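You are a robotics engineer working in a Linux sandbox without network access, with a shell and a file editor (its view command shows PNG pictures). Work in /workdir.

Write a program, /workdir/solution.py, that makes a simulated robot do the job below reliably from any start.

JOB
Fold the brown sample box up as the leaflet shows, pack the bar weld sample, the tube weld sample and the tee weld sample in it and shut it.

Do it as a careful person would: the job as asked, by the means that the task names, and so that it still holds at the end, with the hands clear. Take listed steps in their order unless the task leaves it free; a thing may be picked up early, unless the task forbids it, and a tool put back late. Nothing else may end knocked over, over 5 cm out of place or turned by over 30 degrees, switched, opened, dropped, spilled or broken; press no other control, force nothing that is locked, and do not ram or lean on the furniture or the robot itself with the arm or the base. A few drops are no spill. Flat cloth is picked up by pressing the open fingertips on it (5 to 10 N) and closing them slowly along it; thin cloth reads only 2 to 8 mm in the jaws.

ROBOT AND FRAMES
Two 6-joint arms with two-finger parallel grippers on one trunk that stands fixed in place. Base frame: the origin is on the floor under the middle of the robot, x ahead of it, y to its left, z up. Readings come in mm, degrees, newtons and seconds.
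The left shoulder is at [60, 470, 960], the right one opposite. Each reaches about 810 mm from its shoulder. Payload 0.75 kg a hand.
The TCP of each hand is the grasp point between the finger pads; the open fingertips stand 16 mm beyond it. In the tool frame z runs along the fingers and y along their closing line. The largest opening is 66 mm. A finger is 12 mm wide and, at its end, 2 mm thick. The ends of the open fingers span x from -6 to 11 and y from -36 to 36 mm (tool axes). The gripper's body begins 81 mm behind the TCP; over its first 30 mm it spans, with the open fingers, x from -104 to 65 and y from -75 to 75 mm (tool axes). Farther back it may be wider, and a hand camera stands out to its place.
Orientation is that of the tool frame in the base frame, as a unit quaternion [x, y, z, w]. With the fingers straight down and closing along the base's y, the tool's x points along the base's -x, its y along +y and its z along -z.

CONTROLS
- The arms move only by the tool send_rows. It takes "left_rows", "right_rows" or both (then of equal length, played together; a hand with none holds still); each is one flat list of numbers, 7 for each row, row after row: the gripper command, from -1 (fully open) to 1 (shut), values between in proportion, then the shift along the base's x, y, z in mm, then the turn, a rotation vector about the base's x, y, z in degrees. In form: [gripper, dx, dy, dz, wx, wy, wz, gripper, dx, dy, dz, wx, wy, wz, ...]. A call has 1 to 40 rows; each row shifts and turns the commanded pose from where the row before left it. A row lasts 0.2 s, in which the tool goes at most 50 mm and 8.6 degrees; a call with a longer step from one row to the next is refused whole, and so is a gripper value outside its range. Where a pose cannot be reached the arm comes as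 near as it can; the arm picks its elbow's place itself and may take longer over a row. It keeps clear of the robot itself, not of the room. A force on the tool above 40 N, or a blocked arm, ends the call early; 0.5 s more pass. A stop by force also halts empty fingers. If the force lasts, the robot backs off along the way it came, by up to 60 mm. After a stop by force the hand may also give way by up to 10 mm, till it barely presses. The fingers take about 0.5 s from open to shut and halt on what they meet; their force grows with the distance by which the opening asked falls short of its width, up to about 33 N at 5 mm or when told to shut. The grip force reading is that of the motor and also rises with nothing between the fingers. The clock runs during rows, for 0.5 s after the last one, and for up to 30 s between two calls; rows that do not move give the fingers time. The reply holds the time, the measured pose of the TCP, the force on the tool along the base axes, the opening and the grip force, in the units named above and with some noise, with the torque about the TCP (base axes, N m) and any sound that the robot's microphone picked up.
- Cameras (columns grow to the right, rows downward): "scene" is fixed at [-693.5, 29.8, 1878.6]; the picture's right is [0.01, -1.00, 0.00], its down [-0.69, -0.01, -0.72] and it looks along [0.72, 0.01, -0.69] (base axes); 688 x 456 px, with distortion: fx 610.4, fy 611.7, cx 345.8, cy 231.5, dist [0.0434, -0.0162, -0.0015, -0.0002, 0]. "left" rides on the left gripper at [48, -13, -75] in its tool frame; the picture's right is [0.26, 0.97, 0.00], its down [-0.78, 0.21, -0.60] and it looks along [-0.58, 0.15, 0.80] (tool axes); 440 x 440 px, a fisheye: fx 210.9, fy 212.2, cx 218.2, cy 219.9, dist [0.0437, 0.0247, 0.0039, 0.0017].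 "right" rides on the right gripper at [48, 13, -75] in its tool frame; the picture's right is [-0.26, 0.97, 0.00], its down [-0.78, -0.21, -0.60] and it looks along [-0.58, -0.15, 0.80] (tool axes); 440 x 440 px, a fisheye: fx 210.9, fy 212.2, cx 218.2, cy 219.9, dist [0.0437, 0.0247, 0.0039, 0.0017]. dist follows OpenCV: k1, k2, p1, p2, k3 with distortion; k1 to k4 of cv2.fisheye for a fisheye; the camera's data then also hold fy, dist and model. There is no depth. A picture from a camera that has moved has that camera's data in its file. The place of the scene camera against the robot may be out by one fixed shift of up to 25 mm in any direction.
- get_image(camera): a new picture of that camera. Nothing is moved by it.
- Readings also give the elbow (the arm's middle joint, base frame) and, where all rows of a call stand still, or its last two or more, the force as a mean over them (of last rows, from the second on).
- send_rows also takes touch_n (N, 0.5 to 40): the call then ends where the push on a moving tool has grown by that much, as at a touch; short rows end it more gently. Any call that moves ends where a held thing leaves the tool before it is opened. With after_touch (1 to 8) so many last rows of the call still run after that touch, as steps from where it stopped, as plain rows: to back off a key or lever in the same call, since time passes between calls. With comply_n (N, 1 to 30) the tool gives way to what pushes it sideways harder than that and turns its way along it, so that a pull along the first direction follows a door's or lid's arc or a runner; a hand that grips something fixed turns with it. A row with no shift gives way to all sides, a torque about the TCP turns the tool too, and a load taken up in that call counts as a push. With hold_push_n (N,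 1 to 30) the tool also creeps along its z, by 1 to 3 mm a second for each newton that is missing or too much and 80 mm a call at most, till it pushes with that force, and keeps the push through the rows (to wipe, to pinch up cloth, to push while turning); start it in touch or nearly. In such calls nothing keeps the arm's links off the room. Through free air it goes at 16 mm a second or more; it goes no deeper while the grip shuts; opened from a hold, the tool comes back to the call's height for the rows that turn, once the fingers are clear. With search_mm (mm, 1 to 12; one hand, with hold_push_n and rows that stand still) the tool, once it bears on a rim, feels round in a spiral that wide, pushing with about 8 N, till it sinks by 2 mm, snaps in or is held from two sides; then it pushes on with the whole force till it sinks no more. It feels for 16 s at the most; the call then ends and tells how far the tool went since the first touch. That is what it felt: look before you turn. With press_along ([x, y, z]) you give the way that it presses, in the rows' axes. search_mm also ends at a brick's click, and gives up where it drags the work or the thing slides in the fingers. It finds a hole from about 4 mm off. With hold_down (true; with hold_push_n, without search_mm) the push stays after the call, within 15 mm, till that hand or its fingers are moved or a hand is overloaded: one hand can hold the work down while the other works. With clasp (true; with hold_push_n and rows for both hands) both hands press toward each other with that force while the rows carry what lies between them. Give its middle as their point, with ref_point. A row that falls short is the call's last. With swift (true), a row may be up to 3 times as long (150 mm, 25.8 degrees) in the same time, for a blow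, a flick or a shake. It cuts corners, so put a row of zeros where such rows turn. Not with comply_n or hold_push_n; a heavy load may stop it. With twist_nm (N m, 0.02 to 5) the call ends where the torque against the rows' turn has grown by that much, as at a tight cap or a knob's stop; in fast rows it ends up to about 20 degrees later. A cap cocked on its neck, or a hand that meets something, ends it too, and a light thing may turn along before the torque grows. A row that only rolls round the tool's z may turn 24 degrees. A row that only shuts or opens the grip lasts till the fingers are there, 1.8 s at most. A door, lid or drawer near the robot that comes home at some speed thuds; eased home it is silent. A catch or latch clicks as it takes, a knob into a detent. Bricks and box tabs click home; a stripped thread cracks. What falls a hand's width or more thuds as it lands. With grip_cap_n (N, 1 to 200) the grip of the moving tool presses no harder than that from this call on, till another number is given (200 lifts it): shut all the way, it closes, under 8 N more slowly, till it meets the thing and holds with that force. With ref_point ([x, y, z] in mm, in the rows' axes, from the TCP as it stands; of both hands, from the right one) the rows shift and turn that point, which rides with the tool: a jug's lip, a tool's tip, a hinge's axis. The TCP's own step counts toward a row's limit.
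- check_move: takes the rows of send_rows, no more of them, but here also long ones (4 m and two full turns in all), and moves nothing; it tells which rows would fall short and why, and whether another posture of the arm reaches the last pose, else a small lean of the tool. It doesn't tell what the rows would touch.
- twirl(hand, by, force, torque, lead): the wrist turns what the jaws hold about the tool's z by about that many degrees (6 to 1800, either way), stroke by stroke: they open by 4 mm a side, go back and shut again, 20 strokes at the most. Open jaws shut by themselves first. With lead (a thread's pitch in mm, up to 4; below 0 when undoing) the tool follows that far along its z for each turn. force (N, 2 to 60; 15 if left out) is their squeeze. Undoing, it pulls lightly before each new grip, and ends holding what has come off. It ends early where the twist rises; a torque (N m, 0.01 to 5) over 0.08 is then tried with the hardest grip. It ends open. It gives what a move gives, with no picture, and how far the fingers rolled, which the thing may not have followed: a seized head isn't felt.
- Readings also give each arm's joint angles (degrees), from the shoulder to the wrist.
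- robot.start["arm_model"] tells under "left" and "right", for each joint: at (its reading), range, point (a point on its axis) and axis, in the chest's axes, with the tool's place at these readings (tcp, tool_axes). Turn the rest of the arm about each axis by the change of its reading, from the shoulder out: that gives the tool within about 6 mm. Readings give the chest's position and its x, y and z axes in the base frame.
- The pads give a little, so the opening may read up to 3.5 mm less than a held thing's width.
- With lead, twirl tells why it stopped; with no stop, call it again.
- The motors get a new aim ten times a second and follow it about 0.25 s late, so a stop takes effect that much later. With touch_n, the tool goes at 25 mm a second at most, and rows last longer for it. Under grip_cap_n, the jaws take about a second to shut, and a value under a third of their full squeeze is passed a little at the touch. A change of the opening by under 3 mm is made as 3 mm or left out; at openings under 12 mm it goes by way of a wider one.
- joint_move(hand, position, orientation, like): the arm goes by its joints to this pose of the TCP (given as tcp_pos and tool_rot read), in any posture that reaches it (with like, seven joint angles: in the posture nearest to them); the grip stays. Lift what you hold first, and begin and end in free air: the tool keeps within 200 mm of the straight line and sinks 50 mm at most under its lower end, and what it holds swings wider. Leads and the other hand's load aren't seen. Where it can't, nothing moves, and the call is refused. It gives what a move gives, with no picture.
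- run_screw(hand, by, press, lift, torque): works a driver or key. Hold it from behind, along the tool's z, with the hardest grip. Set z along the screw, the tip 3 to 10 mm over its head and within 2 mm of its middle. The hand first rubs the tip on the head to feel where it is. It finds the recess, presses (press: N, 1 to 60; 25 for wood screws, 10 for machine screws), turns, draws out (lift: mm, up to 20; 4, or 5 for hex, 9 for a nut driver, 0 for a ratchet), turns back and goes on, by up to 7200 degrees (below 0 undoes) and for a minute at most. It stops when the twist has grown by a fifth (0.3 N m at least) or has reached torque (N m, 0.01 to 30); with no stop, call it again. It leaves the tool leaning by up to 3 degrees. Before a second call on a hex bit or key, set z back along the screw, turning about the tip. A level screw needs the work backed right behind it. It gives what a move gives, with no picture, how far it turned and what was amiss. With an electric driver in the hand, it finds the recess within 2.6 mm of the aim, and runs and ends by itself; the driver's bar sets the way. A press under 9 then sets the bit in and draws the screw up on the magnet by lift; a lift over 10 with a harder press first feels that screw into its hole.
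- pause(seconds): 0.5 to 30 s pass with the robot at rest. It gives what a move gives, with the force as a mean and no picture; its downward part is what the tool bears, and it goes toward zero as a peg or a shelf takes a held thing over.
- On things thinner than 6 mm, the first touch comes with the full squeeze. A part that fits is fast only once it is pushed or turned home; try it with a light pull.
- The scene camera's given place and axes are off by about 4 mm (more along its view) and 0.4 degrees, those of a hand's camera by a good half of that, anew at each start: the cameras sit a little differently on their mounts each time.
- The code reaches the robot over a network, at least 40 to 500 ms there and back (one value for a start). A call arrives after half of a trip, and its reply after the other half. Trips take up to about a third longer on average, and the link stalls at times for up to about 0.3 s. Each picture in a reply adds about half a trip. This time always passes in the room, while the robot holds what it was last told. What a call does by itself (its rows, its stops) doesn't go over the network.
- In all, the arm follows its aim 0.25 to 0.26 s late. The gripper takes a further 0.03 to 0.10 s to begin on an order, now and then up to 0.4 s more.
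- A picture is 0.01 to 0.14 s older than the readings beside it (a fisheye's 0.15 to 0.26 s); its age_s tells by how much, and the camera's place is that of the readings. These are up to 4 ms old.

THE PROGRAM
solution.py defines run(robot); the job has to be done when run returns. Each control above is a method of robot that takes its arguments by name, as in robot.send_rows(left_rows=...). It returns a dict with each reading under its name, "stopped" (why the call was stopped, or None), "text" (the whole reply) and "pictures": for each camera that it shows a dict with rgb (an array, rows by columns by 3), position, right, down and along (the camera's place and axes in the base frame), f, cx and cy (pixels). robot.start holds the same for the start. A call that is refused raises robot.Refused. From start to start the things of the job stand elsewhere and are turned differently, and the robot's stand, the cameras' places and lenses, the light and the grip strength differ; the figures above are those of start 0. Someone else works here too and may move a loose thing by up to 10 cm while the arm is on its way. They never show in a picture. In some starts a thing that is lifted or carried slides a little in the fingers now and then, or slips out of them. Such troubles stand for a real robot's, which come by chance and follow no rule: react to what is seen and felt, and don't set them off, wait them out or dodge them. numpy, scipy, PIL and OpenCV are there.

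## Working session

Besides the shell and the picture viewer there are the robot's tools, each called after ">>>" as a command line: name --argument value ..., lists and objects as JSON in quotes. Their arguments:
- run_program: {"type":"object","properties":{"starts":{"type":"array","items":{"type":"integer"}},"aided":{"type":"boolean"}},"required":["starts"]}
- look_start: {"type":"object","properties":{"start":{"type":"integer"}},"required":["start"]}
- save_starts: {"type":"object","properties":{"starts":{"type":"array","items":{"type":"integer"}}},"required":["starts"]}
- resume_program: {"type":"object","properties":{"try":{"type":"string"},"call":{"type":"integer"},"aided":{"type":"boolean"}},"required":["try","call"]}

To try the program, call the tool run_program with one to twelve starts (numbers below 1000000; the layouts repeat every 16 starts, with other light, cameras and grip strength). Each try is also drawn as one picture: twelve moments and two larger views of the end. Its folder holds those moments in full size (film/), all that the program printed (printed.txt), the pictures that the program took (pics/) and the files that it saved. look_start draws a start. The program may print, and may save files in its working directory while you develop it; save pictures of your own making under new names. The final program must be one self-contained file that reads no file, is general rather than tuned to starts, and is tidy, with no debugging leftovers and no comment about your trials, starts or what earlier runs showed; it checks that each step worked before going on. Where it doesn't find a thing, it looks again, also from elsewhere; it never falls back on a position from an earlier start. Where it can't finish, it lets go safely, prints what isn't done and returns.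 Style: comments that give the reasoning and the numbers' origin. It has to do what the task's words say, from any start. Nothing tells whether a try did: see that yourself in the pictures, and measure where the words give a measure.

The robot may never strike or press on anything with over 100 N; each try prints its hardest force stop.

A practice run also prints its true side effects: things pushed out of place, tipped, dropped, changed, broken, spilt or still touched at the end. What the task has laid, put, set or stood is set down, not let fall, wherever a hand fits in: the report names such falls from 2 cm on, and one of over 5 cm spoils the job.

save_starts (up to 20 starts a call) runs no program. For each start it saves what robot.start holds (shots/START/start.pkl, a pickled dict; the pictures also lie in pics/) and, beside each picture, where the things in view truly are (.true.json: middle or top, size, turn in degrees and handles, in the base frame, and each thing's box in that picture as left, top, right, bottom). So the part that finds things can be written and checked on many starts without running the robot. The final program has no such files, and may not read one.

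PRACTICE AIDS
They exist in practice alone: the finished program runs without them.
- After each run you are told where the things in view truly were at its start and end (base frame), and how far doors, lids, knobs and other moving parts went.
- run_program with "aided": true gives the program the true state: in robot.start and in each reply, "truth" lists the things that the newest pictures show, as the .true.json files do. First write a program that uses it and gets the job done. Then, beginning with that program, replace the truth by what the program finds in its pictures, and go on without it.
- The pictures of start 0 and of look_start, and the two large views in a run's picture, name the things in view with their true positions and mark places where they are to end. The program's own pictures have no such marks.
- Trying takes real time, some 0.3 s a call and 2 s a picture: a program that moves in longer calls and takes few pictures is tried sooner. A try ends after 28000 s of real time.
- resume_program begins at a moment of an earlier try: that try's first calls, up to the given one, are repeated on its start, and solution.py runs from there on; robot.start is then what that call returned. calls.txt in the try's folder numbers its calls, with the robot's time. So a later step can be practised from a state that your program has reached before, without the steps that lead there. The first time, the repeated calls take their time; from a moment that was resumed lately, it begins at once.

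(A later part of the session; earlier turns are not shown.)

>>> run_program --starts '[6,12,15,1,4,11,14,10]' --aided true

```text
start 6: the program ran to its end; ended at 1397 s after 741 calls; force stops 0; side effects: none; picture: runs/059_start6/film.png
truly, at the start (base frame, mm): brown sample box middle [352.0, 190.0, 741.0], turned 49.0 degrees; bar weld sample middle [613.0, -79.0, 748.0], turned -22.0 degrees; brown sample box inside top [350.0, 191.0, 743.0], turned 49.0 degrees; tube weld sample middle [525.0, -29.0, 750.0], turned 65.0 degrees; tee weld sample middle [419.0, -110.0, 750.0], turned -42.0 degrees; brown sample box left front ear middle [356.0, 32.0, 741.0], turned to -0.0 degrees (shut 90.0, open 0.0); brown sample box front wall middle [431.0, 120.0, 741.0], turned to -0.0 degrees (shut 90.0, open 0.0); brown sample box right side middle [428.0, 277.0, 741.0], turned to 0.0 degrees (shut 90.0, open 0.0); brown sample box wall top middle [452.0, 102.0, 741.0], turned to -0.0 degrees (shut 90.0, open 0.0); brown sample box back wall middle [272.0, 260.0, 741.0], turned to -0.0 degrees (shut 90.0, open 0.0); brown sample box left side middle [275.0, 103.0, 741.0], turned to 0.0 degrees (shut 90.0, open 0.0); brown sample box right front ear middle [509.0, 206.0, 741.0], turned to -0.0 degrees (shut 90.0, open 0.0); brown sample box inner wall middle [472.0, 85.0, 741.0], turned to 0.0 degrees (shut 90.0, open 0.0); brown sample box right back ear middle [349.0, 346.0, 741.0], turned to 0.0 degrees (shut 90.0, open 0.0); brown sample box left back ear middle [196.0, 173.0, 741.0], turned to 0.0 degrees (shut 90.0, open 0.0); brown sample box lid middle [197.0, 326.0, 741.0], turned to 0.0 degrees (shut 90.0, open 0.0)
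truly, at the end (base frame, mm): brown sample box middle [338.0, 103.0, 741.0], turned 1.0 degrees; bar weld sample middle [626.0, -6.0, 748.0], turned 0.0 degrees; brown sample box inside top [338.0, 104.0, 743.0], turned 1.0 degrees; tube weld sample middle [386.0, 99.0, 753.0], turned 91.0 degrees; tee weld sample middle [339.0, 104.0, 753.0], turned -87.0 degrees; brown sample box lid flap middle [332.0, 343.0, 879.0], turned to 63.7 degrees (shut 90.0, open 0.0); brown sample box left lid wing middle [245.0, 274.0, 832.0], turned to 84.2 degrees (shut 90.0, open 0.0); brown sample box lid middle [334.0, 285.0, 815.0], turned to -1.0 degrees (shut 90.0, open 0.0); brown sample box right lid wing middle [423.0, 279.0, 832.0], turned to 84.3 degrees (shut 90.0, open 0.0); brown sample box back wall middle [336.0, 204.0, 756.0], turned to 36.8 degrees (shut 90.0, open 0.0)
truly, parts that move: brown sample box left front ear turns from 90 (shut) to 0 (open) degrees: -0 at the start, -19.1 to 147.8 on the way, 89.6 at the end; brown sample box front wall turns from 90 (shut) to 0 (open) degrees: -0 at the start, -1.1 to 90.6 on the way, 89.4 at the end; brown sample box right side turns from 90 (shut) to 0 (open) degrees: 0 at the start, 0 to 147.2 on the way, 89.8 at the end; brown sample box wall top turns from 90 (shut) to 0 (open) degrees: -0 at the start, -0.5 to 89.3 on the way, 87.6 at the end; brown sample box back wall turns from 90 (shut) to 0 (open) degrees: -0 at the start, -12.4 to 90.4 on the way, 36.8 at the end; brown sample box left side turns from 90 (shut) to 0 (open) degrees: 0 at the start, 0 to 144.9 on the way, 89.1 at the end; brown sample box right front ear turns from 90 (shut) to 0 (open) degrees: -0 at the start, -25.2 to 147.8 on the way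, 89.6 at the end; brown sample box inner wall turns from 90 (shut) to 0 (open) degrees: 0 at the start, 0 to 149.9 on the way, 91.6 at the end
On the way to a viewpoint: the right arm fell short.
To roll the inner wall over and latch it: the walls did not come together; looking again.
To pack the three weld samples: the sample is not in the jaws; looking again.
To pack the three weld samples: the sample is not in the jaws; looking again.
To pack the three weld samples: the sample is not in the jaws; looking again.
Stopped: it did not work in 14 tries. Not done: pack the three weld samples; shut the lid.

start 12: the program ran to its end; ended at 1386 s after 727 calls; force stops 6, the hardest at 49 N; side effects: none; picture: runs/059_start12/film.png
truly, at the start (base frame, mm): brown sample box middle [466.0, 16.0, 741.0], turned 3.0 degrees; bar weld sample middle [317.0, -193.0, 748.0], turned -50.0 degrees; brown sample box inside top [466.0, 18.0, 743.0], turned 3.0 degrees; tube weld sample middle [539.0, -382.0, 750.0], turned 159.0 degrees; tee weld sample middle [305.0, -298.0, 750.0], turned 79.0 degrees; brown sample box left side middle [350.0, 10.0, 741.0], turned to 0.0 degrees (shut 90.0, open 0.0); brown sample box left back ear middle [345.0, 115.0, 741.0], turned to 0.0 degrees (shut 90.0, open 0.0); brown sample box left front ear middle [356.0, -97.0, 741.0], turned to -0.0 degrees (shut 90.0, open 0.0); brown sample box back wall middle [460.0, 122.0, 741.0], turned to -0.0 degrees (shut 90.0, open 0.0); brown sample box left lid wing middle [349.0, 220.0, 741.0], turned to 0.0 degrees (shut 90.0, open 0.0); brown sample box inner wall middle [474.0, -143.0, 741.0], turned to 0.0 degrees (shut 90.0, open 0.0); brown sample box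 front wall middle [471.0, -89.0, 741.0], turned to -0.0 degrees (shut 90.0, open 0.0); brown sample box wall top middle [473.0, -117.0, 741.0], turned to -0.0 degrees (shut 90.0, open 0.0); brown sample box lid middle [455.0, 222.0, 741.0], turned to 0.0 degrees (shut 90.0, open 0.0); brown sample box right side middle [581.0, 22.0, 741.0], turned to 0.0 degrees (shut 90.0, open 0.0); brown sample box right back ear middle [575.0, 128.0, 741.0], turned to 0.0 degrees (shut 90.0, open 0.0)
truly, at the end (base frame, mm): brown sample box middle [367.0, 73.0, 741.0], turned -6.0 degrees; bar weld sample middle [414.0, 71.0, 751.0], turned -96.0 degrees; brown sample box inside top [367.0, 75.0, 743.0], turned -6.0 degrees; tube weld sample middle [320.0, 82.0, 753.0], turned -97.0 degrees; tee weld sample middle [367.0, 86.0, 753.0], turned 83.0 degrees; brown sample box lid flap middle [378.0, 183.0, 937.0], turned to 49.0 degrees (shut 90.0, open 0.0); brown sample box left lid wing middle [289.0, 186.0, 851.0], turned to 84.8 degrees (shut 90.0, open 0.0); brown sample box lid middle [379.0, 195.0, 847.0], turned to 50.5 degrees (shut 90.0, open 0.0); brown sample box right lid wing middle [467.0, 168.0, 851.0], turned to 80.5 degrees (shut 90.0, open 0.0)
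truly, parts that move: brown sample box left side turns from 90 (shut) to 0 (open) degrees: 0 at the start, 0 to 145.4 on the way, 89.2 at the end; brown sample box left back ear turns from 90 (shut) to 0 (open) degrees: 0 at the start, -20.7 to 147.7 on the way, 85.4 at the end; brown sample box left front ear turns from 90 (shut) to 0 (open) degrees: -0 at the start, -20.4 to 147.8 on the way, 89.6 at the end; brown sample box back wall turns from 90 (shut) to 0 (open) degrees: -0 at the start, -2 to 90.6 on the way, 37.6 at the end; brown sample box left lid wing turns from 90 (shut) to 0 (open) degrees: 0 at the start, 0 to 149.5 on the way, 84.8 at the end; brown sample box inner wall turns from 90 (shut) to 0 (open) degrees: 0 at the start, 0 to 139.5 on the way, 90.8 at the end; brown sample box front wall turns from 90 (shut) to 0 (open) degrees: -0 at the start, -2 to 90.7 on the way, 89.4 at the end; brown sample box wall top turns from 90 (shut) to 0 (open) degrees: -0 at the start, -0.5 to 89.9 on the way, 88.3 at the end
To fold up the left wing: stopped in row 2 (left hand): the force on the tool passed its limit at 40 N (the readings are from after the stop); the commanded pose is now the measured one; looking again.
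To pack the three weld samples: the box is not where it was seen; looking again.
To shut the lid: stopped in row 11 (left hand): the force on the tool passed its limit at 40 N (the readings are from after the stop); the commanded pose is now the measured one; looking again.
To shut the lid: stopped in row 20 (left hand): the force on the tool passed its limit at 40 N (the readings are from after the stop); the commanded pose is now the measured one; looking again.
To shut the lid: stopped in row 19 (left hand): the force on the tool passed its limit at 49 N (the readings are from after the stop); the commanded pose is now the measured one; looking again.
To shut the lid: stopped in row 15 (left hand): the force on the tool passed its limit at 40 N (the readings are from after the stop); the commanded pose is now the measured one; looking again.
To shut the lid: stopped in row 13 (left hand): the force on the tool passed its limit at 40 N (the readings are from after the stop); the commanded pose is now the measured one; looking again.
Stopped: it did not work in 6 tries. Not done: shut the lid.

start 15: the program ran to its end; ended at 1270 s after 652 calls; force stops 6, the hardest at 42 N; side effects: none; picture: runs/059_start15/film.png
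truly, at the start (base frame, mm): brown sample box middle [436.0, 19.0, 741.0], turned 22.0 degrees; bar weld sample middle [364.0, -335.0, 748.0], turned -7.0 degrees; brown sample box inside top [436.0, 21.0, 743.0], turned 22.0 degrees; tube weld sample middle [495.0, -231.0, 750.0], turned -89.0 degrees; tee weld sample middle [558.0, -277.0, 750.0], turned -66.0 degrees; brown sample box left side middle [329.0, -24.0, 741.0], turned to 0.0 degrees (shut 90.0, open 0.0); brown sample box left back ear middle [290.0, 74.0, 741.0], turned to 0.0 degrees (shut 90.0, open 0.0); brown sample box back wall middle [397.0, 117.0, 741.0], turned to -0.0 degrees (shut 90.0, open 0.0); brown sample box left front ear middle [369.0, -123.0, 741.0], turned to -0.0 degrees (shut 90.0, open 0.0); brown sample box front wall middle [476.0, -79.0, 741.0], turned to -0.0 degrees (shut 90.0, open 0.0); brown sample box wall top middle [486.0, -104.0, 741.0], turned to -0.0 degrees (shut 90.0, open 0.0); brown sample box left lid wing middle [261.0, 174.0, 741.0], turned to 0.0 degrees (shut 90.0, open 0.0); brown sample box lid middle [360.0, 211.0, 741.0], turned to 0.0 degrees (shut 90.0, open 0.0); brown sample box right side middle [544.0, 62.0, 741.0], turned to 0.0 degrees (shut 90.0, open 0.0); brown sample box inner wall middle [496.0, -129.0, 741.0], turned to 0.0 degrees (shut 90.0, open 0.0); brown sample box right back ear middle [505.0, 160.0, 741.0], turned to 0.0 degrees (shut 90.0, open 0.0)
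truly, at the end (base frame, mm): brown sample box middle [373.0, 76.0, 741.0], turned -8.0 degrees; bar weld sample middle [411.0, 34.0, 751.0], turned 83.0 degrees; brown sample box inside top [373.0, 78.0, 743.0], turned -8.0 degrees; tube weld sample middle [367.0, 45.0, 753.0], turned 80.0 degrees; tee weld sample middle [321.0, 48.0, 753.0], turned -99.0 degrees; brown sample box lid flap middle [399.0, 265.0, 916.0], turned to 25.3 degrees (shut 90.0, open 0.0); brown sample box left lid wing middle [305.0, 231.0, 837.0], turned to 85.4 degrees (shut 90.0, open 0.0); brown sample box lid middle [395.0, 234.0, 827.0], turned to 46.1 degrees (shut 90.0, open 0.0); brown sample box right lid wing middle [480.0, 206.0, 837.0], turned to 85.4 degrees (shut 90.0, open 0.0)
truly, parts that move: brown sample box left side turns from 90 (shut) to 0 (open) degrees: 0 at the start, 0 to 146.1 on the way, 89.2 at the end; brown sample box left back ear turns from 90 (shut) to 0 (open) degrees: 0 at the start, -22.3 to 148.2 on the way, 85.5 at the end; brown sample box back wall turns from 90 (shut) to 0 (open) degrees: -0 at the start, -2.6 to 90.7 on the way, 19.2 at the end; brown sample box left front ear turns from 90 (shut) to 0 (open) degrees: -0 at the start, -22 to 148 on the way, 89.6 at the end; brown sample box front wall turns from 90 (shut) to 0 (open) degrees: -0 at the start, -2.1 to 90.7 on the way, 89.4 at the end; brown sample box wall top turns from 90 (shut) to 0 (open) degrees: -0 at the start, -0.5 to 94.7 on the way, 88 at the end; brown sample box left lid wing turns from 90 (shut) to 0 (open) degrees: 0 at the start, 0 to 149.7 on the way, 85.4 at the end; brown sample box lid turns from 90 (shut) to 0 (open) degrees: 0 at the start, -1.4 to 89.2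 on the way, 46.1 at the end
To fold up the flap: stopped in row 2 (left hand): the force on the tool passed its limit at 40 N (the readings are from after the stop); the commanded pose is now the measured one; looking again.
To pack the three weld samples: the sample is not in the jaws; looking again.
To shut the lid: stopped in row 12 (left hand): the force on the tool passed its limit at 42 N (the readings are from after the stop); the commanded pose is now the measured one; looking again.
To shut the lid: stopped in row 13 (left hand): the force on the tool passed its limit at 40 N (the readings are from after the stop); the commanded pose is now the measured one; looking again.
To shut the lid: stopped in row 19 (left hand): the force on the tool passed its limit at 40 N (the readings are from after the stop); the commanded pose is now the measured one; looking again.
To shut the lid: stopped in row 19 (left hand): the force on the tool passed its limit at 40 N (the readings are from after the stop); the commanded pose is now the measured one; looking again.
To shut the lid: stopped in row 18 (left hand): the force on the tool passed its limit at 40 N (the readings are from after the stop); the commanded pose is now the measured one; looking again.
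Stopped: it did not work in 6 tries. Not done: shut the lid.

start 1: the program ran to its end; ended at 1444 s after 708 calls; force stops 4, the hardest at 51 N; side effects: none; picture: runs/059_start1/film.png
truly, at the start (base frame, mm): brown sample box middle [388.0, 59.0, 741.0], turned 1.0 degrees; bar weld sample middle [589.0, -182.0, 748.0], turned -49.0 degrees; brown sample box inside top [388.0, 60.0, 743.0], turned 1.0 degrees; tube weld sample middle [497.0, -300.0, 750.0], turned -108.0 degrees; tee weld sample middle [334.0, -276.0, 750.0], turned -48.0 degrees; brown sample box left side middle [272.0, 57.0, 741.0], turned to 0.0 degrees (shut 90.0, open 0.0); brown sample box left front ear middle [274.0, -51.0, 741.0], turned to -0.0 degrees (shut 90.0, open 0.0); brown sample box front wall middle [390.0, -47.0, 741.0], turned to -0.0 degrees (shut 90.0, open 0.0); brown sample box wall top middle [390.0, -75.0, 741.0], turned to -0.0 degrees (shut 90.0, open 0.0); brown sample box inner wall middle [390.0, -101.0, 741.0], turned to 0.0 degrees (shut 90.0, open 0.0); brown sample box left back ear middle [271.0, 162.0, 741.0], turned to 0.0 degrees (shut 90.0, open 0.0); brown sample box back wall middle [386.0, 164.0, 741.0], turned to -0.0 degrees (shut 90.0, open 0.0); brown sample box right side middle [504.0, 60.0, 741.0], turned to 0.0 degrees (shut 90.0, open 0.0); brown sample box right front ear middle [505.0, -47.0, 741.0], turned to -0.0 degrees (shut 90.0, open 0.0); brown sample box left lid wing middle [279.0, 266.0, 741.0], turned to 0.0 degrees (shut 90.0, open 0.0); brown sample box right back ear middle [502.0, 166.0, 741.0], turned to 0.0 degrees (shut 90.0, open 0.0)
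truly, at the end (base frame, mm): brown sample box middle [393.0, 48.0, 741.0], turned -11.0 degrees
truly, parts that move: brown sample box left side turns from 90 (shut) to 0 (open) degrees: 0 at the start, 0 to 144.3 on the way, 91.1 at the end; brown sample box left front ear turns from 90 (shut) to 0 (open) degrees: -0 at the start, -17.7 to 148 on the way, 89.6 at the end; brown sample box front wall turns from 90 (shut) to 0 (open) degrees: -0 at the start, -2 to 90.6 on the way, 89.4 at the end; brown sample box wall top turns from 90 (shut) to 0 (open) degrees: -0 at the start, -0.5 to 93.7 on the way, 89.8 at the end; brown sample box inner wall turns from 90 (shut) to 0 (open) degrees: 0 at the start, 0 to 151.2 on the way, 89.3 at the end; brown sample box left back ear turns from 90 (shut) to 0 (open) degrees: 0 at the start, -18.1 to 148.1 on the way, 89.5 at the end; brown sample box back wall turns from 90 (shut) to 0 (open) degrees: -0 at the start, -1.8 to 90.6 on the way, 87.2 at the end; brown sample box right side turns from 90 (shut) to 0 (open) degrees: 0 at the start, 0 to 147 on the way, 89.7 at the end
To fold up the right side: the left arm would fall short; looking again.
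To fold up the right side: stopped in row 13 (left hand): the force on the tool passed its limit at 40 N (the readings are from after the stop); the commanded pose is now the measured one; looking again.
To shut the lid: stopped in row 11 (left hand): the force on the tool passed its limit at 40 N (the readings are from after the stop); the commanded pose is now the measured one; looking again.
To shut the lid: stopped in row 12 (left hand): the force on the tool passed its limit at 40 N (the readings are from after the stop); the commanded pose is now the measured one; looking again.
To shut the lid: the box is not where it was seen; looking again.
To shut the lid: stopped in row 2 (left hand): the force on the tool passed its limit at 51 N (the readings are from after the stop); the commanded pose is now the measured one; looking again.
The box is folded, packed and shut.

start 4: the program ran to its end; ended at 1707 s after 691 calls; force stops 5, the hardest at 40 N; side effects: none; picture: runs/059_start4/film.png
truly, at the start (base frame, mm): brown sample box middle [380.0, 250.0, 741.0], turned 71.0 degrees; bar weld sample middle [409.0, -130.0, 748.0], turned 116.0 degrees; brown sample box inside top [378.0, 250.0, 743.0], turned 71.0 degrees; tube weld sample middle [552.0, -5.0, 750.0], turned -60.0 degrees; tee weld sample middle [602.0, -158.0, 750.0], turned -4.0 degrees; brown sample box left side middle [343.0, 140.0, 741.0], turned to 0.0 degrees (shut 90.0, open 0.0); brown sample box back wall middle [280.0, 284.0, 741.0], turned to -0.0 degrees (shut 90.0, open 0.0); brown sample box front wall middle [480.0, 215.0, 741.0], turned to -0.0 degrees (shut 90.0, open 0.0); brown sample box left back ear middle [243.0, 174.0, 741.0],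 turned to 0.0 degrees (shut 90.0, open 0.0); brown sample box left front ear middle [444.0, 106.0, 741.0], turned to -0.0 degrees (shut 90.0, open 0.0); brown sample box wall top middle [506.0, 207.0, 741.0], turned to -0.0 degrees (shut 90.0, open 0.0); brown sample box right side middle [417.0, 359.0, 741.0], turned to 0.0 degrees (shut 90.0, open 0.0); brown sample box inner wall middle [531.0, 198.0, 741.0], turned to 0.0 degrees (shut 90.0, open 0.0); brown sample box right back ear middle [318.0, 393.0, 741.0], turned to 0.0 degrees (shut 90.0, open 0.0); brown sample box right front ear middle [519.0, 324.0, 741.0], turned to -0.0 degrees (shut 90.0, open 0.0); brown sample box lid middle [185.0, 316.0, 741.0], turned to 0.0 degrees (shut 90.0, open 0.0)
truly, at the end (base frame, mm): brown sample box middle [370.0, 22.0, 741.0], turned 18.0 degrees; bar weld sample middle [371.0, 5.0, 751.0], turned 104.0 degrees; brown sample box inside top [369.0, 23.0, 743.0], turned 18.0 degrees; tube weld sample middle [418.0, 22.0, 753.0], turned -75.0 degrees; tee weld sample middle [322.0, -8.0, 753.0], turned 104.0 degrees; brown sample box lid flap middle [342.0, 106.0, 942.0], turned to 34.1 degrees (shut 90.0, open 0.0)
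truly, parts that move: brown sample box left side turns from 90 (shut) to 0 (open) degrees: 0 at the start, 0 to 144.2 on the way, 88.8 at the end; brown sample box back wall turns from 90 (shut) to 0 (open) degrees: -0 at the start, -2.9 to 74.4 on the way, 43.5 at the end; brown sample box front wall turns from 90 (shut) to 0 (open) degrees: -0 at the start, -1.9 to 90.6 on the way, 89.4 at the end; brown sample box left back ear turns from 90 (shut) to 0 (open) degrees: 0 at the start, -17.9 to 148.8 on the way, 86.5 at the end; brown sample box left front ear turns from 90 (shut) to 0 (open) degrees: -0 at the start, -17.6 to 146.8 on the way, 89.8 at the end; brown sample box wall top turns from 90 (shut) to 0 (open) degrees: -0 at the start, -0.5 to 90 on the way, 84.2 at the end; brown sample box right side turns from 90 (shut) to 0 (open) degrees: 0 at the start, 0 to 148 on the way, 88.7 at the end; brown sample box inner wall turns from 90 (shut) to 0 (open) degrees: 0 at the start, 0 to 145.2 on the way, 94.9 at the end
To shut the lid: stopped in row 10 (left hand): the force on the tool passed its limit at 40 N (the readings are from after the stop); the commanded pose is now the measured one; looking again.
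To shut the lid: stopped in row 18 (left hand): the force on the tool passed its limit at 40 N (the readings are from after the stop); the commanded pose is now the measured one; looking again.
To shut the lid: stopped in row 18 (left hand): the force on the tool passed its limit at 40 N (the readings are from after the stop); the commanded pose is now the measured one; looking again.
To shut the lid: stopped in row 19 (left hand): the force on the tool passed its limit at 40 N (the readings are from after the stop); the commanded pose is now the measured one; looking again.
To shut the lid: stopped in row 17 (left hand): the force on the tool passed its limit at 40 N (the readings are from after the stop); the commanded pose is now the measured one; looking again.
Stopped: it did not work in 6 tries. Not done: shut the lid.

start 11: the program ran to its end; ended at 1564 s after 665 calls; force stops 4, the hardest at 40 N; side effects: none; picture: runs/059_start11/film.png
truly, at the start (base frame, mm): brown sample box middle [302.0, 171.0, 741.0], turned 51.0 degrees; bar weld sample middle [596.0, -97.0, 748.0], turned 4.0 degrees; brown sample box inside top [300.0, 172.0, 743.0], turned 51.0 degrees; tube weld sample middle [395.0, -86.0, 750.0], turned -46.0 degrees; tee weld sample middle [481.0, -150.0, 750.0], turned -67.0 degrees; brown sample box front wall middle [385.0, 105.0, 741.0], turned to -0.0 degrees (shut 90.0, open 0.0); brown sample box right front ear middle [458.0, 195.0, 741.0], turned to -0.0 degrees (shut 90.0, open 0.0); brown sample box wall top middle [406.0, 88.0, 741.0], turned to -0.0 degrees (shut 90.0, open 0.0); brown sample box right side middle [374.0, 262.0, 741.0], turned to 0.0 degrees (shut 90.0, open 0.0); brown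 sample box inner wall middle [427.0, 71.0, 741.0], turned to 0.0 degrees (shut 90.0, open 0.0); brown sample box left front ear middle [314.0, 14.0, 741.0], turned to -0.0 degrees (shut 90.0, open 0.0); brown sample box back wall middle [219.0, 237.0, 741.0], turned to -0.0 degrees (shut 90.0, open 0.0); brown sample box left side middle [230.0, 81.0, 741.0], turned to 0.0 degrees (shut 90.0, open 0.0); brown sample box right back ear middle [291.0, 327.0, 741.0], turned to 0.0 degrees (shut 90.0, open 0.0); brown sample box left back ear middle [148.0, 146.0, 741.0], turned to 0.0 degrees (shut 90.0, open 0.0); brown sample box lid middle [140.0, 300.0, 741.0], turned to 0.0 degrees (shut 90.0, open 0.0)
truly, at the end (base frame, mm): brown sample box middle [283.0, 97.0, 741.0], turned -13.0 degrees; bar weld sample middle [279.0, 97.0, 751.0], turned 75.0 degrees; brown sample box inside top [283.0, 98.0, 743.0], turned -13.0 degrees; tube weld sample middle [234.0, 112.0, 753.0], turned 76.0 degrees; tee weld sample middle [326.0, 81.0, 753.0], turned 75.0 degrees; brown sample box lid flap middle [313.0, 229.0, 940.0], turned to 14.2 degrees (shut 90.0, open 0.0); brown sample box lid middle [312.0, 223.0, 844.0], turned to 50.2 degrees (shut 90.0, open 0.0); brown sample box left lid wing middle [222.0, 225.0, 849.0], turned to 86.9 degrees (shut 90.0, open 0.0); brown sample box right lid wing middle [394.0, 186.0, 849.0], turned to 87.2 degrees (shut 90.0, open 0.0); leaflet middle [638.0, 388.0, 873.0], turned -49.0 degrees
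truly, parts that move: brown sample box front wall turns from 90 (shut) to 0 (open) degrees: -0 at the start, -1.4 to 90.6 on the way, 89.4 at the end; brown sample box right front ear turns from 90 (shut) to 0 (open) degrees: -0 at the start, -25 to 147.6 on the way, 89.6 at the end; brown sample box wall top turns from 90 (shut) to 0 (open) degrees: -0 at the start, -0.6 to 91.8 on the way, 90 at the end; brown sample box right side turns from 90 (shut) to 0 (open) degrees: 0 at the start, 0 to 147.1 on the way, 90.8 at the end; brown sample box inner wall turns from 90 (shut) to 0 (open) degrees: 0 at the start, 0 to 150.1 on the way, 89.1 at the end; brown sample box left front ear turns from 90 (shut) to 0 (open) degrees: -0 at the start, -18.2 to 146.9 on the way, 89.6 at the end; brown sample box back wall turns from 90 (shut) to 0 (open) degrees: -0 at the start, -1.6 to 78.6 on the way, 33.5 at the end; brown sample box left side turns from 90 (shut) to 0 (open) degrees: 0 at the start, 0 to 144.4 on the way, 91.3 at the end
To pack the three weld samples: the sample is not where it was seen; looking again.
To pack the three weld samples: the sample is not where it was seen; looking again.
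To pack the three weld samples: the sample is not in the jaws; looking again.
To shut the lid: stopped in row 10 (left hand): the force on the tool passed its limit at 40 N (the readings are from after the stop); the commanded pose is now the measured one; looking again.
To shut the lid: stopped in row 16 (left hand): the force on the tool passed its limit at 40 N (the readings are from after the stop); the commanded pose is now the measured one; looking again.
To shut the lid: stopped in row 3 (right hand): the force on the tool passed its limit at 40 N (the readings are from after the stop); the commanded pose is now the measured one; looking again.
To shut the lid: stopped in row 18 (left hand): the force on the tool passed its limit at 40 N (the readings are from after the stop); the commanded pose is now the measured one; looking again.
Stopped: the box is not to be recognised. Not done: shut the lid.

start 14: the program ran to its end; ended at 1649 s after 737 calls; force stops 4, the hardest at 40 N; side effects: none; picture: runs/059_start14/film.png
truly, at the start (base frame, mm): brown sample box middle [424.0, 208.0, 741.0], turned 27.0 degrees; bar weld sample middle [385.0, -89.0, 748.0], turned 5.0 degrees; brown sample box inside top [423.0, 209.0, 743.0], turned 27.0 degrees; tube weld sample middle [510.0, -32.0, 750.0], turned 75.0 degrees; tee weld sample middle [646.0, 136.0, 750.0], turned 55.0 degrees; brown sample box left front ear middle [370.0, 59.0, 741.0], turned to -0.0 degrees (shut 90.0, open 0.0); brown sample box back wall middle [375.0, 302.0, 741.0], turned to -0.0 degrees (shut 90.0, open 0.0); brown sample box left back ear middle [273.0, 248.0, 741.0], turned to 0.0 degrees (shut 90.0, open 0.0); brown sample box left side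 middle [321.0, 155.0, 741.0], turned to 0.0 degrees (shut 90.0, open 0.0); brown sample box inner wall middle [497.0, 66.0, 741.0], turned to 0.0 degrees (shut 90.0, open 0.0); brown sample box wall top middle [485.0, 90.0, 741.0], turned to -0.0 degrees (shut 90.0, open 0.0); brown sample box front wall middle [472.0, 114.0, 741.0], turned to -0.0 degrees (shut 90.0, open 0.0); brown sample box lid middle [329.0, 391.0, 741.0], turned to 0.0 degrees (shut 90.0, open 0.0); brown sample box left lid wing middle [234.0, 345.0, 741.0], turned to 0.0 degrees (shut 90.0, open 0.0); brown sample box right back ear middle [478.0, 354.0, 741.0], turned to 0.0 degrees (shut 90.0, open 0.0); brown sample box right side middle [526.0, 261.0, 741.0], turned to 0.0 degrees (shut 90.0, open 0.0)
truly, at the end (base frame, mm): brown sample box middle [359.0, 101.0, 741.0], turned 14.0 degrees; bar weld sample middle [364.0, 98.0, 751.0], turned -75.0 degrees; brown sample box inside top [359.0, 103.0, 743.0], turned 14.0 degrees; tube weld sample middle [313.0, 92.0, 753.0], turned -75.0 degrees; tee weld sample middle [412.0, 111.0, 753.0], turned 104.0 degrees; brown sample box lid flap middle [326.0, 234.0, 937.0], turned to 30.6 degrees (shut 90.0, open 0.0); brown sample box lid middle [327.0, 230.0, 843.0], turned to 48.6 degrees (shut 90.0, open 0.0); brown sample box right lid wing middle [417.0, 235.0, 849.0], turned to 86.7 degrees (shut 90.0, open 0.0); brown sample box left lid wing middle [246.0, 191.0, 849.0], turned to 86.8 degrees (shut 90.0, open 0.0)
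truly, parts that move: brown sample box left front ear turns from 90 (shut) to 0 (open) degrees: -0 at the start, -19.2 to 147.9 on the way, 89.6 at the end; brown sample box back wall turns from 90 (shut) to 0 (open) degrees: -0 at the start, -2.7 to 86.6 on the way, 32.9 at the end; brown sample box left back ear turns from 90 (shut) to 0 (open) degrees: 0 at the start, -19.5 to 147.5 on the way, 85.4 at the end; brown sample box left side turns from 90 (shut) to 0 (open) degrees: 0 at the start, 0 to 144.8 on the way, 89.7 at the end; brown sample box inner wall turns from 90 (shut) to 0 (open) degrees: 0 at the start, -0.4 to 153.4 on the way, 92.9 at the end; brown sample box wall top turns from 90 (shut) to 0 (open) degrees: -0 at the start, -1.3 to 87.6 on the way, 86.3 at the end; brown sample box front wall turns from 90 (shut) to 0 (open) degrees: -0 at the start, -1.4 to 90.6 on the way, 89.4 at the end; brown sample box lid turns from 90 (shut) to 0 (open) degrees: 0 at the start, -2.3 to 88.3 on the way, 48.6 at the end
To roll the inner wall over and latch it: the right arm fell short; looking again.
To pack the three weld samples: the box is not where it was seen; looking again.
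To shut the lid: stopped in row 10 (left hand): the force on the tool passed its limit at 40 N (the readings are from after the stop); the commanded pose is now the measured one; looking again.
To shut the lid: stopped in row 18 (left hand): the force on the tool passed its limit at 40 N (the readings are from after the stop); the commanded pose is now the measured one; looking again.
To shut the lid: stopped in row 11 (left hand): the force on the tool passed its limit at 40 N (the readings are from after the stop); the commanded pose is now the measured one; looking again.
To shut the lid: stopped in row 21 (left hand): the force on the tool passed its limit at 40 N (the readings are from after the stop); the commanded pose is now the measured one; looking again.
Stopped: the right arm fell short. Not done: shut the lid.

start 10: the program ran to its end; ended at 1447 s after 732 calls; force stops 2, the hardest at 43 N; side effects: none; picture: runs/059_start10/film.png
truly, at the start (base frame, mm): brown sample box middle [433.0, 253.0, 741.0], turned 26.0 degrees; bar weld sample middle [548.0, 21.0, 748.0], turned -129.0 degrees; brown sample box inside top [432.0, 254.0, 743.0], turned 26.0 degrees; tube weld sample middle [452.0, -31.0, 750.0], turned -51.0 degrees; tee weld sample middle [618.0, 71.0, 750.0], turned 143.0 degrees; brown sample box back wall middle [386.0, 348.0, 741.0], turned to -0.0 degrees (shut 90.0, open 0.0); brown sample box right back ear middle [490.0, 398.0, 742.0], turned to 0.0 degrees (shut 90.0, open 0.0); brown sample box left back ear middle [283.0, 296.0, 741.0], turned to 0.0 degrees (shut 90.0, open 0.0); brown sample box lid middle [342.0, 438.0, 741.0], turned to 0.0 degrees (shut 90.0, open 0.0); brown sample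 box right side middle [537.0, 304.0, 741.0], turned to -0.0 degrees (shut 90.0, open 0.0); brown sample box left side middle [330.0, 201.0, 741.0], turned to -0.0 degrees (shut 90.0, open 0.0); brown sample box right lid wing middle [435.0, 487.0, 741.0], turned to 0.0 degrees (shut 90.0, open 0.0); brown sample box left lid wing middle [246.0, 394.0, 741.0], turned to 0.0 degrees (shut 90.0, open 0.0); brown sample box front wall middle [480.0, 158.0, 741.0], turned to -0.0 degrees (shut 90.0, open 0.0); brown sample box wall top middle [492.0, 133.0, 741.0], turned to -0.0 degrees (shut 90.0, open 0.0); brown sample box right front ear middle [584.0, 208.0, 742.0], turned to -0.0 degrees (shut 90.0, open 0.0)
truly, at the end (base frame, mm): brown sample box middle [356.0, 152.0, 741.0], turned -5.0 degrees; bar weld sample middle [402.0, 131.0, 751.0], turned -95.0 degrees; brown sample box inside top [356.0, 153.0, 743.0], turned -5.0 degrees; tube weld sample middle [301.0, 164.0, 753.0], turned 80.0 degrees; tee weld sample middle [353.0, 155.0, 753.0], turned -96.0 degrees; brown sample box lid flap middle [361.0, 216.0, 943.0], turned to 26.3 degrees (shut 90.0, open 0.0); brown sample box lid middle [364.0, 246.0, 853.0], turned to 52.9 degrees (shut 90.0, open 0.0); brown sample box left lid wing middle [275.0, 235.0, 852.0], turned to 87.7 degrees (shut 90.0, open 0.0); brown sample box right lid wing middle [450.0, 220.0, 852.0], turned to 86.9 degrees (shut 90.0, open 0.0); brown sample box left back ear middle [298.0, 237.0, 766.0], turned to 86.6 degrees (shut 90.0, open 0.0); brown sample box back wall middle [364.0, 248.0, 760.0], turned to 50.4 degrees (shut 90.0, open 0.0); brown sample box right back ear middle [427.0, 226.0, 766.0], turned to 86.3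 degrees (shut 90.0, open 0.0)
truly, parts that move: brown sample box back wall turns from 90 (shut) to 0 (open) degrees: -0 at the start, -5.6 to 88.5 on the way, 50.4 at the end; brown sample box right back ear turns from 90 (shut) to 0 (open) degrees: 0 at the start, -21.9 to 147 on the way, 86.3 at the end; brown sample box left back ear turns from 90 (shut) to 0 (open) degrees: 0 at the start, -25 to 148.2 on the way, 86.6 at the end; brown sample box lid turns from 90 (shut) to 0 (open) degrees: 0 at the start, -1.7 to 88.7 on the way, 52.9 at the end; brown sample box right side turns from 90 (shut) to 0 (open) degrees: -0 at the start, -0 to 145.9 on the way, 89.1 at the end; brown sample box left side turns from 90 (shut) to 0 (open) degrees: -0 at the start, -0 to 147 on the way, 89.5 at the end; brown sample box right lid wing turns from 90 (shut) to 0 (open) degrees: 0 at the start, 0 to 149.1 on the way, 86.9 at the end; brown sample box left lid wing turns from 90 (shut) to 0 (open) degrees: 0 at the start, 0 to 150.4 on the way, 87.7 at the end
To turn in the left front ear: the right arm fell short; looking again.
While backing off: the right arm fell short.
While backing off: the left arm fell short.
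On the way to a viewpoint: the right arm fell short.
To turn in the left front ear: stopped in row 3 (left hand): the force on the tool passed its limit at 43 N (the readings are from after the stop); the commanded pose is now the measured one; looking again.
To pack the three weld samples: the sample is not in the jaws; looking again.
To pack the three weld samples: the sample is not in the jaws; looking again.
To pack the three weld samples: the sample is not in the jaws; looking again.
To pack the three weld samples: the sample is not in the jaws; looking again.
To shut the lid: stopped in row 18 (left hand): the force on the tool passed its limit at 40 N (the readings are from after the stop); the commanded pose is now the measured one; looking again.
The box is folded, packed and shut.
```

```bash
cd /workdir && for s in 12 15 1 4 11 14 10; do echo "== $s"; ./o 059_start$s trace | awk '/Shut#1/{p=1} /Shut#2/{p=0} p' | grep -v "travel\|view_of" | cut -c1-190 | head -16; done
```

```text
== 12
# [605] 1092s Shut#1
#  hands [('l', '-45,82,0', 1), ('r', '55,-82,0', 1)] 11
607 come:1199 r e-1,-1,-2 F-5,-9,5 g0.0 
608 trim:336 r e0,1,-1 F-7,-9,6 g0.0 
609 trim:336 r e-1,1,-1 F3,6,-6 g0.0 
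610 act:1685 r e0,-1,-1 F-9,-16,27 g0.0 lfe=91 @=392,101,-11
612 come:1199 l e2,-1,-0 F2,1,4 g66.0 bar=440,91,751,-101
613 trim:336 l e0,-1,-2 F9,1,-4 g66.0 
614 trim:336 l e-0,-0,-1 F5,-0,-6 g66.0 @=392,102,-11
615 act:1690 l e3,2,1 F-11,16,1 g66.0 lw=87 lid=51 rw=87 tub=346,109,753,-101
616 act:1691 r e2,4,-0 F6,8,-6 g0.0 lbe=90
618 act:1693 l e1,-1,2 F9,-12,-2 g60.4 lid=83 flap=30 @=392,116,-12 bar=439,103,751,-102 tub=346,123,753,-102 tee=394,120,753,78
619 act:1694 l e-0,2,3 F4,-5,11 g65.8 lid=89 flap=2
620 act:1695 
621 act:1696 l e1,2,-2 F0,-1,-7 g66.0 lid=67 flap=21
622 act:1697 
== 15
# [525] 992s Shut#1
#  hands [('l', '-45,82,0', 1), ('r', '55,-82,0', 1)] 30
527 come:1199 r e-1,-3,-3 F-1,-9,6 g0.0 
528 trim:336 r e1,1,-0 F-1,-7,6 g0.0 
529 trim:336 r e1,2,0 F-1,-1,1 g0.0 
530 act:1685 r e1,-1,-1 F-4,-14,27 g0.0 lfe=91
532 come:1199 l e1,2,-0 F1,0,3 g65.5 
533 trim:336 l e1,1,-0 F3,2,1 g65.5 
534 act:1690 l e-1,2,-4 F-9,11,2 g65.7 lbe=90 lw=87 lid=53 rw=87 @=363,84,-24
535 act:1691 r e4,3,-3 F0,7,-6 g0.0 
537 act:1693 l e-2,0,-1 F9,-9,-3 g59.8 lid=84 flap=26 @=369,98,-26 bar=410,72,751,65 tub=370,96,753,67 tee=326,113,753,-114
538 act:1694 l e-3,3,3 F4,-2,15 g64.0 lid=89 flap=-2
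539 act:1695 
540 act:1696 l e-0,2,-2 F0,-0,-5 g64.0 lid=67 flap=18
541 act:1697 
#   look 543 @369,98,-26 e7,-1,-1 bw=90(-21) lid=52(-30) flap=20(+46)
== 1
# [622] 1211s Shut#1
#  hands [('l', '-45,82,0', 1), ('r', '55,-82,0', 1)] 19
624 come:1199 r e-1,-2,-3 F-2,-6,5 g0.0 
625 trim:336 r e0,-0,-2 F-0,-2,-5 g0.0 
626 trim:336 r e-0,0,-1 F2,3,-7 g0.0 
627 act:1685 r e-0,-3,-1 F-4,-8,26 g0.0 fw=91
629 come:1199 l e-1,0,-0 F2,1,3 g66.1 
630 act:1690 l e1,3,1 F-10,13,1 g66.1 lw=87 lid=51 rw=87 bar=352,73,751,65 tee=395,55,753,-110
631 act:1691 r e0,1,-2 F3,6,-7 g0.0 fw=89 lbe=90 tee=395,56,753,-110
633 act:1693 l e-1,-0,0 F10,-11,-4 g60.2 lid=83 flap=29 @=356,82,-23 bar=355,85,751,64 tub=308,93,753,-114 tee=397,67,753,-111
634 act:1694 l e-3,3,3 F4,-5,11 g65.8 lid=90 flap=-1
635 act:1695 
636 act:1696 l e1,2,-2 F1,-1,-6 g66.1 lid=67 flap=18
637 act:1697 
#   look 639 @356,82,-23 e2,-0,-0 bw=37(+17) lid=52(-10) flap=20(+45)
# [683] 1303s Shut#1
== 4
# [546] 1277s Shut#1
#  hands [('l', '-45,82,0', 1), ('r', '55,-82,0', 1)] 22
548 come:1199 r e0,-2,-2 F-6,-9,4 g0.0 
549 trim:336 r e2,1,-0 F-3,-4,-3 g0.0 
550 trim:336 r e1,2,3 F10,9,-8 g0.0 
551 act:1685 r e-1,-1,0 F-4,-7,23 g0.0 fw=91 lfe=91
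553 come:1199 l e3,-1,-1 F3,1,5 g66.0 @=359,118,-2
554 trim:336 l e-0,-1,-3 F7,-1,-5 g66.0 
555 trim:336 l e0,0,-1 F7,-1,-5 g66.0 
556 act:1690 l e4,3,3 F-8,15,1 g66.0 lid=50 lw=86 rw=87 tub=406,114,753,-91
557 act:1691 r e1,-1,1 F7,8,-7 g0.0 fw=89 lbe=90 @=359,117,-2 bar=360,114,751,87 tub=405,114,753,-92 tee=310,122,753,87
559 act:1693 l e3,0,3 F7,-11,-3 g59.8 lid=82 lw=88 flap=29 @=358,134,-3 bar=358,126,751,86 tub=403,125,753,-92 tee=308,134,753,87
560 act:1694 l e2,4,3 F3,-5,12 g66.0 wt=88 lid=89 flap=2
561 act:1695 
562 act:1696 l e4,2,1 F-0,1,-6 g66.0 lid=66 flap=21
563 act:1697 
== 11
# [553] 1234s Shut#1
#  hands [('l', '-45,82,0', 1), ('r', '55,-82,0', 1)] 20
555 come:1199 r e-2,-2,-3 F-4,-9,6 g0.0 
556 trim:336 r e-1,0,-2 F-6,-8,5 g0.0 
557 trim:336 r e1,0,-1 F-2,-0,-4 g0.0 
558 act:1685 r e0,-2,-1 F-8,-9,24 g0.0 rfe=91 lfe=91 tub=278,100,753,84
560 come:1199 l e1,2,0 F1,1,4 g66.0 
561 trim:336 l e-0,-0,-1 F6,2,-3 g66.0 
562 act:1690 l e-3,1,-3 F-7,15,1 g66.0 lid=53 rw=88 lw=87
563 act:1691 r e3,2,-1 F5,7,-8 g0.0 lbe=90
565 act:1693 l e-3,-0,-2 F7,-10,-4 g60.3 lid=85 flap=30 @=326,113,-7 bar=325,110,751,83 tub=277,116,753,83 tee=374,106,753,83
566 act:1694 l e-3,3,4 F0,-0,17 g64.2 lid=89 flap=-2 tee=374,105,753,83
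567 act:1695 flap=-5
568 act:1696 l e-1,1,-2 F2,-0,-6 g64.0 lid=68 flap=15
569 act:1697 
#   look 571 @326,113,-7 e1,-6,-1 bw=32(+13) lid=52(+3) flap=17(+48)
== 14
# [605] 1292s Shut#1
#   move l 362,-14,222 > 347,121,357
607 confirm:2026 pic104 
#  confirm @361,-14,-138 e-1,2,0 bw=29(+5) lid=-2(+3)
608 come:1199 l e-3,-2,-1 F-3,-5,3 g25.7 
609 trim:336 l e1,0,-1 F-2,-2,2 g25.7 
610 grip:1211 l e1,1,-1 F1,5,2 g1.9 @=359,-15,-137 bar=359,-17,751,133 tub=402,11,753,133 tee=321,-50,753,-47
611 carry:1248 l e1,1,-0 F0,19,-5 g1.9 @=345,120,-3 bar=346,121,751,-93 tub=295,132,753,-94 tee=396,116,753,87
612 let_go:1221 l e-0,-0,-0 F-5,7,0 g19.6 @=344,120,-3 tee=395,116,753,87
613 let_go:1222 l e-0,-2,0 F0,-1,-5 g19.6 
#   unexplained 615 (55,)
#   unexplained 615 (150,)
#   unexplained 617 (55,)
#   unexplained 617 (150,)
#   unexplained 619 (55,)
#   unexplained 619 (150,)
== 10
# [683] 1303s Shut#1
#   move l 349,111,297 > 349,141,357
686 confirm:2026 pic128 
#  confirm @353,114,-64 e1,-4,1 bw=31(-2) lid=-2(+1)
687 come:1199 l e-1,0,4 F3,1,3 g25.5 
688 trim:336 l e-1,0,-1 F-7,0,3 g25.5 
689 grip:1211 l e-1,-0,-1 F-10,-1,4 g1.9 @=353,113,-64 bar=362,64,751,-154 tee=357,117,753,-155
690 carry:1248 l e1,-1,-1 F15,4,-5 g1.9 @=351,143,-5 bar=398,125,751,-95 tub=298,158,753,81 tee=350,149,753,-95
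691 let_go:1221 l e0,0,-1 F9,-7,-5 g19.8 
692 let_go:1222 l e-0,1,-3 F-1,1,-5 g19.8 
#   look 694 @351,143,-5 e-3,-2,0 bw=31(-2) lid=-2(+1)
#  hands [('l', '-45,82,0', 1), ('r', '55,-82,0', 1)] 25
696 come:1199 r e7,19,34 F-6,-10,4 g0.0 
697 trim:336 r e4,16,19 F-1,-1,2 g0.0 
698 trim:336 r e1,2,5 F-0,2,2 g0.0 
699 act:1685 r e-2,-2,0 F3,3,16 g0.0 
```

```bash
cd /workdir && cat src/3_box.py | head -90
```

```text
# ----------------------------------------------------------------- the box

CARD = 3.0  # thickness; the hinges lie in its middle

# Panels of the flat blank, measured in pictures of it: name, parent, a point of
# the hinge, the way the panel extends from there, and its outline.  An angle is
# positive when the panel has been folded up and inward.
Panel = namedtuple("Panel", "name parent hinge outward outline")


def centred(name, parent, hinge_y, outward, right_half):
    half = np.array(right_half, float)
    return [Panel(name, parent, vec(0, hinge_y, CARD / 2), outward,
                  np.r_[half, half[::-1] * (-1, 1)])]


def paired(name, parent, hinge, outward, right_outline):
    outline = np.array(right_outline, float)
    return [Panel(f"{side} {name}", parent.format(side), vec(*hinge, CARD / 2) * (sign, 1, 1),
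                  outward * (sign, 1, 1), (outline * (sign, 1))[::sign])
            for side, sign in (("right", 1), ("left", -1))]


PANELS = (
    centred("floor", None, 0, Y, [(91.5, 81.5), (91.5, -81.5)])
    + paired("side", "floor", (91.5, 0), X, [(91.5, 78.3), (140, 78.3), (140, -78.3), (91.5, -78.3)])
    + paired("front ear", "{} side", (116, -78.3), -Y,
             [(94, -78.3), (138.5, -78.3), (137.7, -118), (129.5, -138.8), (94, -138.8)])
    + paired("back ear", "{} side", (116, 78.3), Y,
             [(94, 133.5), (129, 133.5), (137.7, 113), (138.5, 78.3), (94, 78.3)])
    + centred("front wall", "floor", -81.5, -Y, [(92, -81.5), (92, -129.6)])
    + centred("wall top", "front wall", -129.6, -Y, [(90, -129.6), (90, -136.5)])
    + centred("inner wall", "wall top", -136.5, -Y,
              [(87.5, -136.5), (87.5, -183), (69, -183), (67, -186), (35, -186), (33, -183)])
    + centred("back wall", "floor", 81.5, Y, [(92, 129.7), (92, 81.5)])
    + centred("lid", "back wall", 129.7, Y, [(87, 282), (87, 129.7)])
    + paired("wing", "lid", (87, 219), X,
             [(87, 276.5), (127, 260.5), (127, 179), (113.5, 154), (98.7, 138.2), (87, 133.5)])
    + centred("flap", "lid", 282, Y, [(72, 322.5), (82, 284)]))
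PANEL = {panel.name: panel for panel in PANELS}
INDEX = {panel.name: index for index, panel in enumerate(PANELS)}
HINGES = [panel.name for panel in PANELS[1:]]
WIDTH = {panel.name: ((panel.outline - panel.hinge[:2]) @ panel.outward[:2]).max() for panel in PANELS}
CHART_ORIGIN = vec(-160, -200)


def lineage(name):
    return lineage(PANEL[name].parent) + [name] if name else []


def chart_blank():
    """Which panel lies at each square mm of the flat blank; -1 for none."""
    chart = np.zeros((540, 320), np.uint8)
    for index, panel in enumerate(PANELS):
        cv2.fillPoly(chart, [np.round(panel.outline - CHART_ORIGIN).astype(np.int32)], index + 1)
    return chart.astype(int) - 1


def mark_edges(spacing, inset):
    """Points along the panels' outlines, with their outward normals and panels."""
    points, normals, owners = [], [], []
    for index, panel in enumerate(PANELS):
        for a, b in zip(panel.outline, np.roll(panel.outline, -1, 0)):
            length, along = norm(b - a), unit(b - a)
            if length > 12:
                for s in np.linspace(inset, length - inset, int(length / spacing) + 2):
                    points.append((*(a + along * s), CARD / 2))
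                    normals.append((-along[1], along[0], 0))
                    owners.append(index)
    return np.array(points), np.array(normals), np.array(owners)


def mark_faces():
    """Points about 40 mm apart that stand for the whole card in collision checks."""
    points, _, owners = mark_edges(40, 0)
    inner = np.array([(x, y, CARD / 2) for x in (-45, 0, 45) for y in (-40, 0, 40, 170, 210, 250)])
    points = np.r_[points, inner]
    owners = np.r_[owners, np.where(inner[:, 1] < 100, INDEX["floor"], INDEX["lid"])]
    kept = np.unique(np.round(points[:, :2] / 22), axis=0, return_index=True)[1]
    return points[kept], owners[kept]


CHART = chart_blank()
EDGE_POINTS, EDGE_NORMALS, EDGE_OWNERS = mark_edges(9, 3)
FACE_POINTS, FACE_OWNERS = mark_faces()
MOVED_BY = np.array([[hinge in lineage(panel.name) for hinge in HINGES] for panel in PANELS])

# Points where the card's outline shows from some eye.  along follows the edge,
# away leaves the card at right angles to the line of sight, and on_bench tells
```

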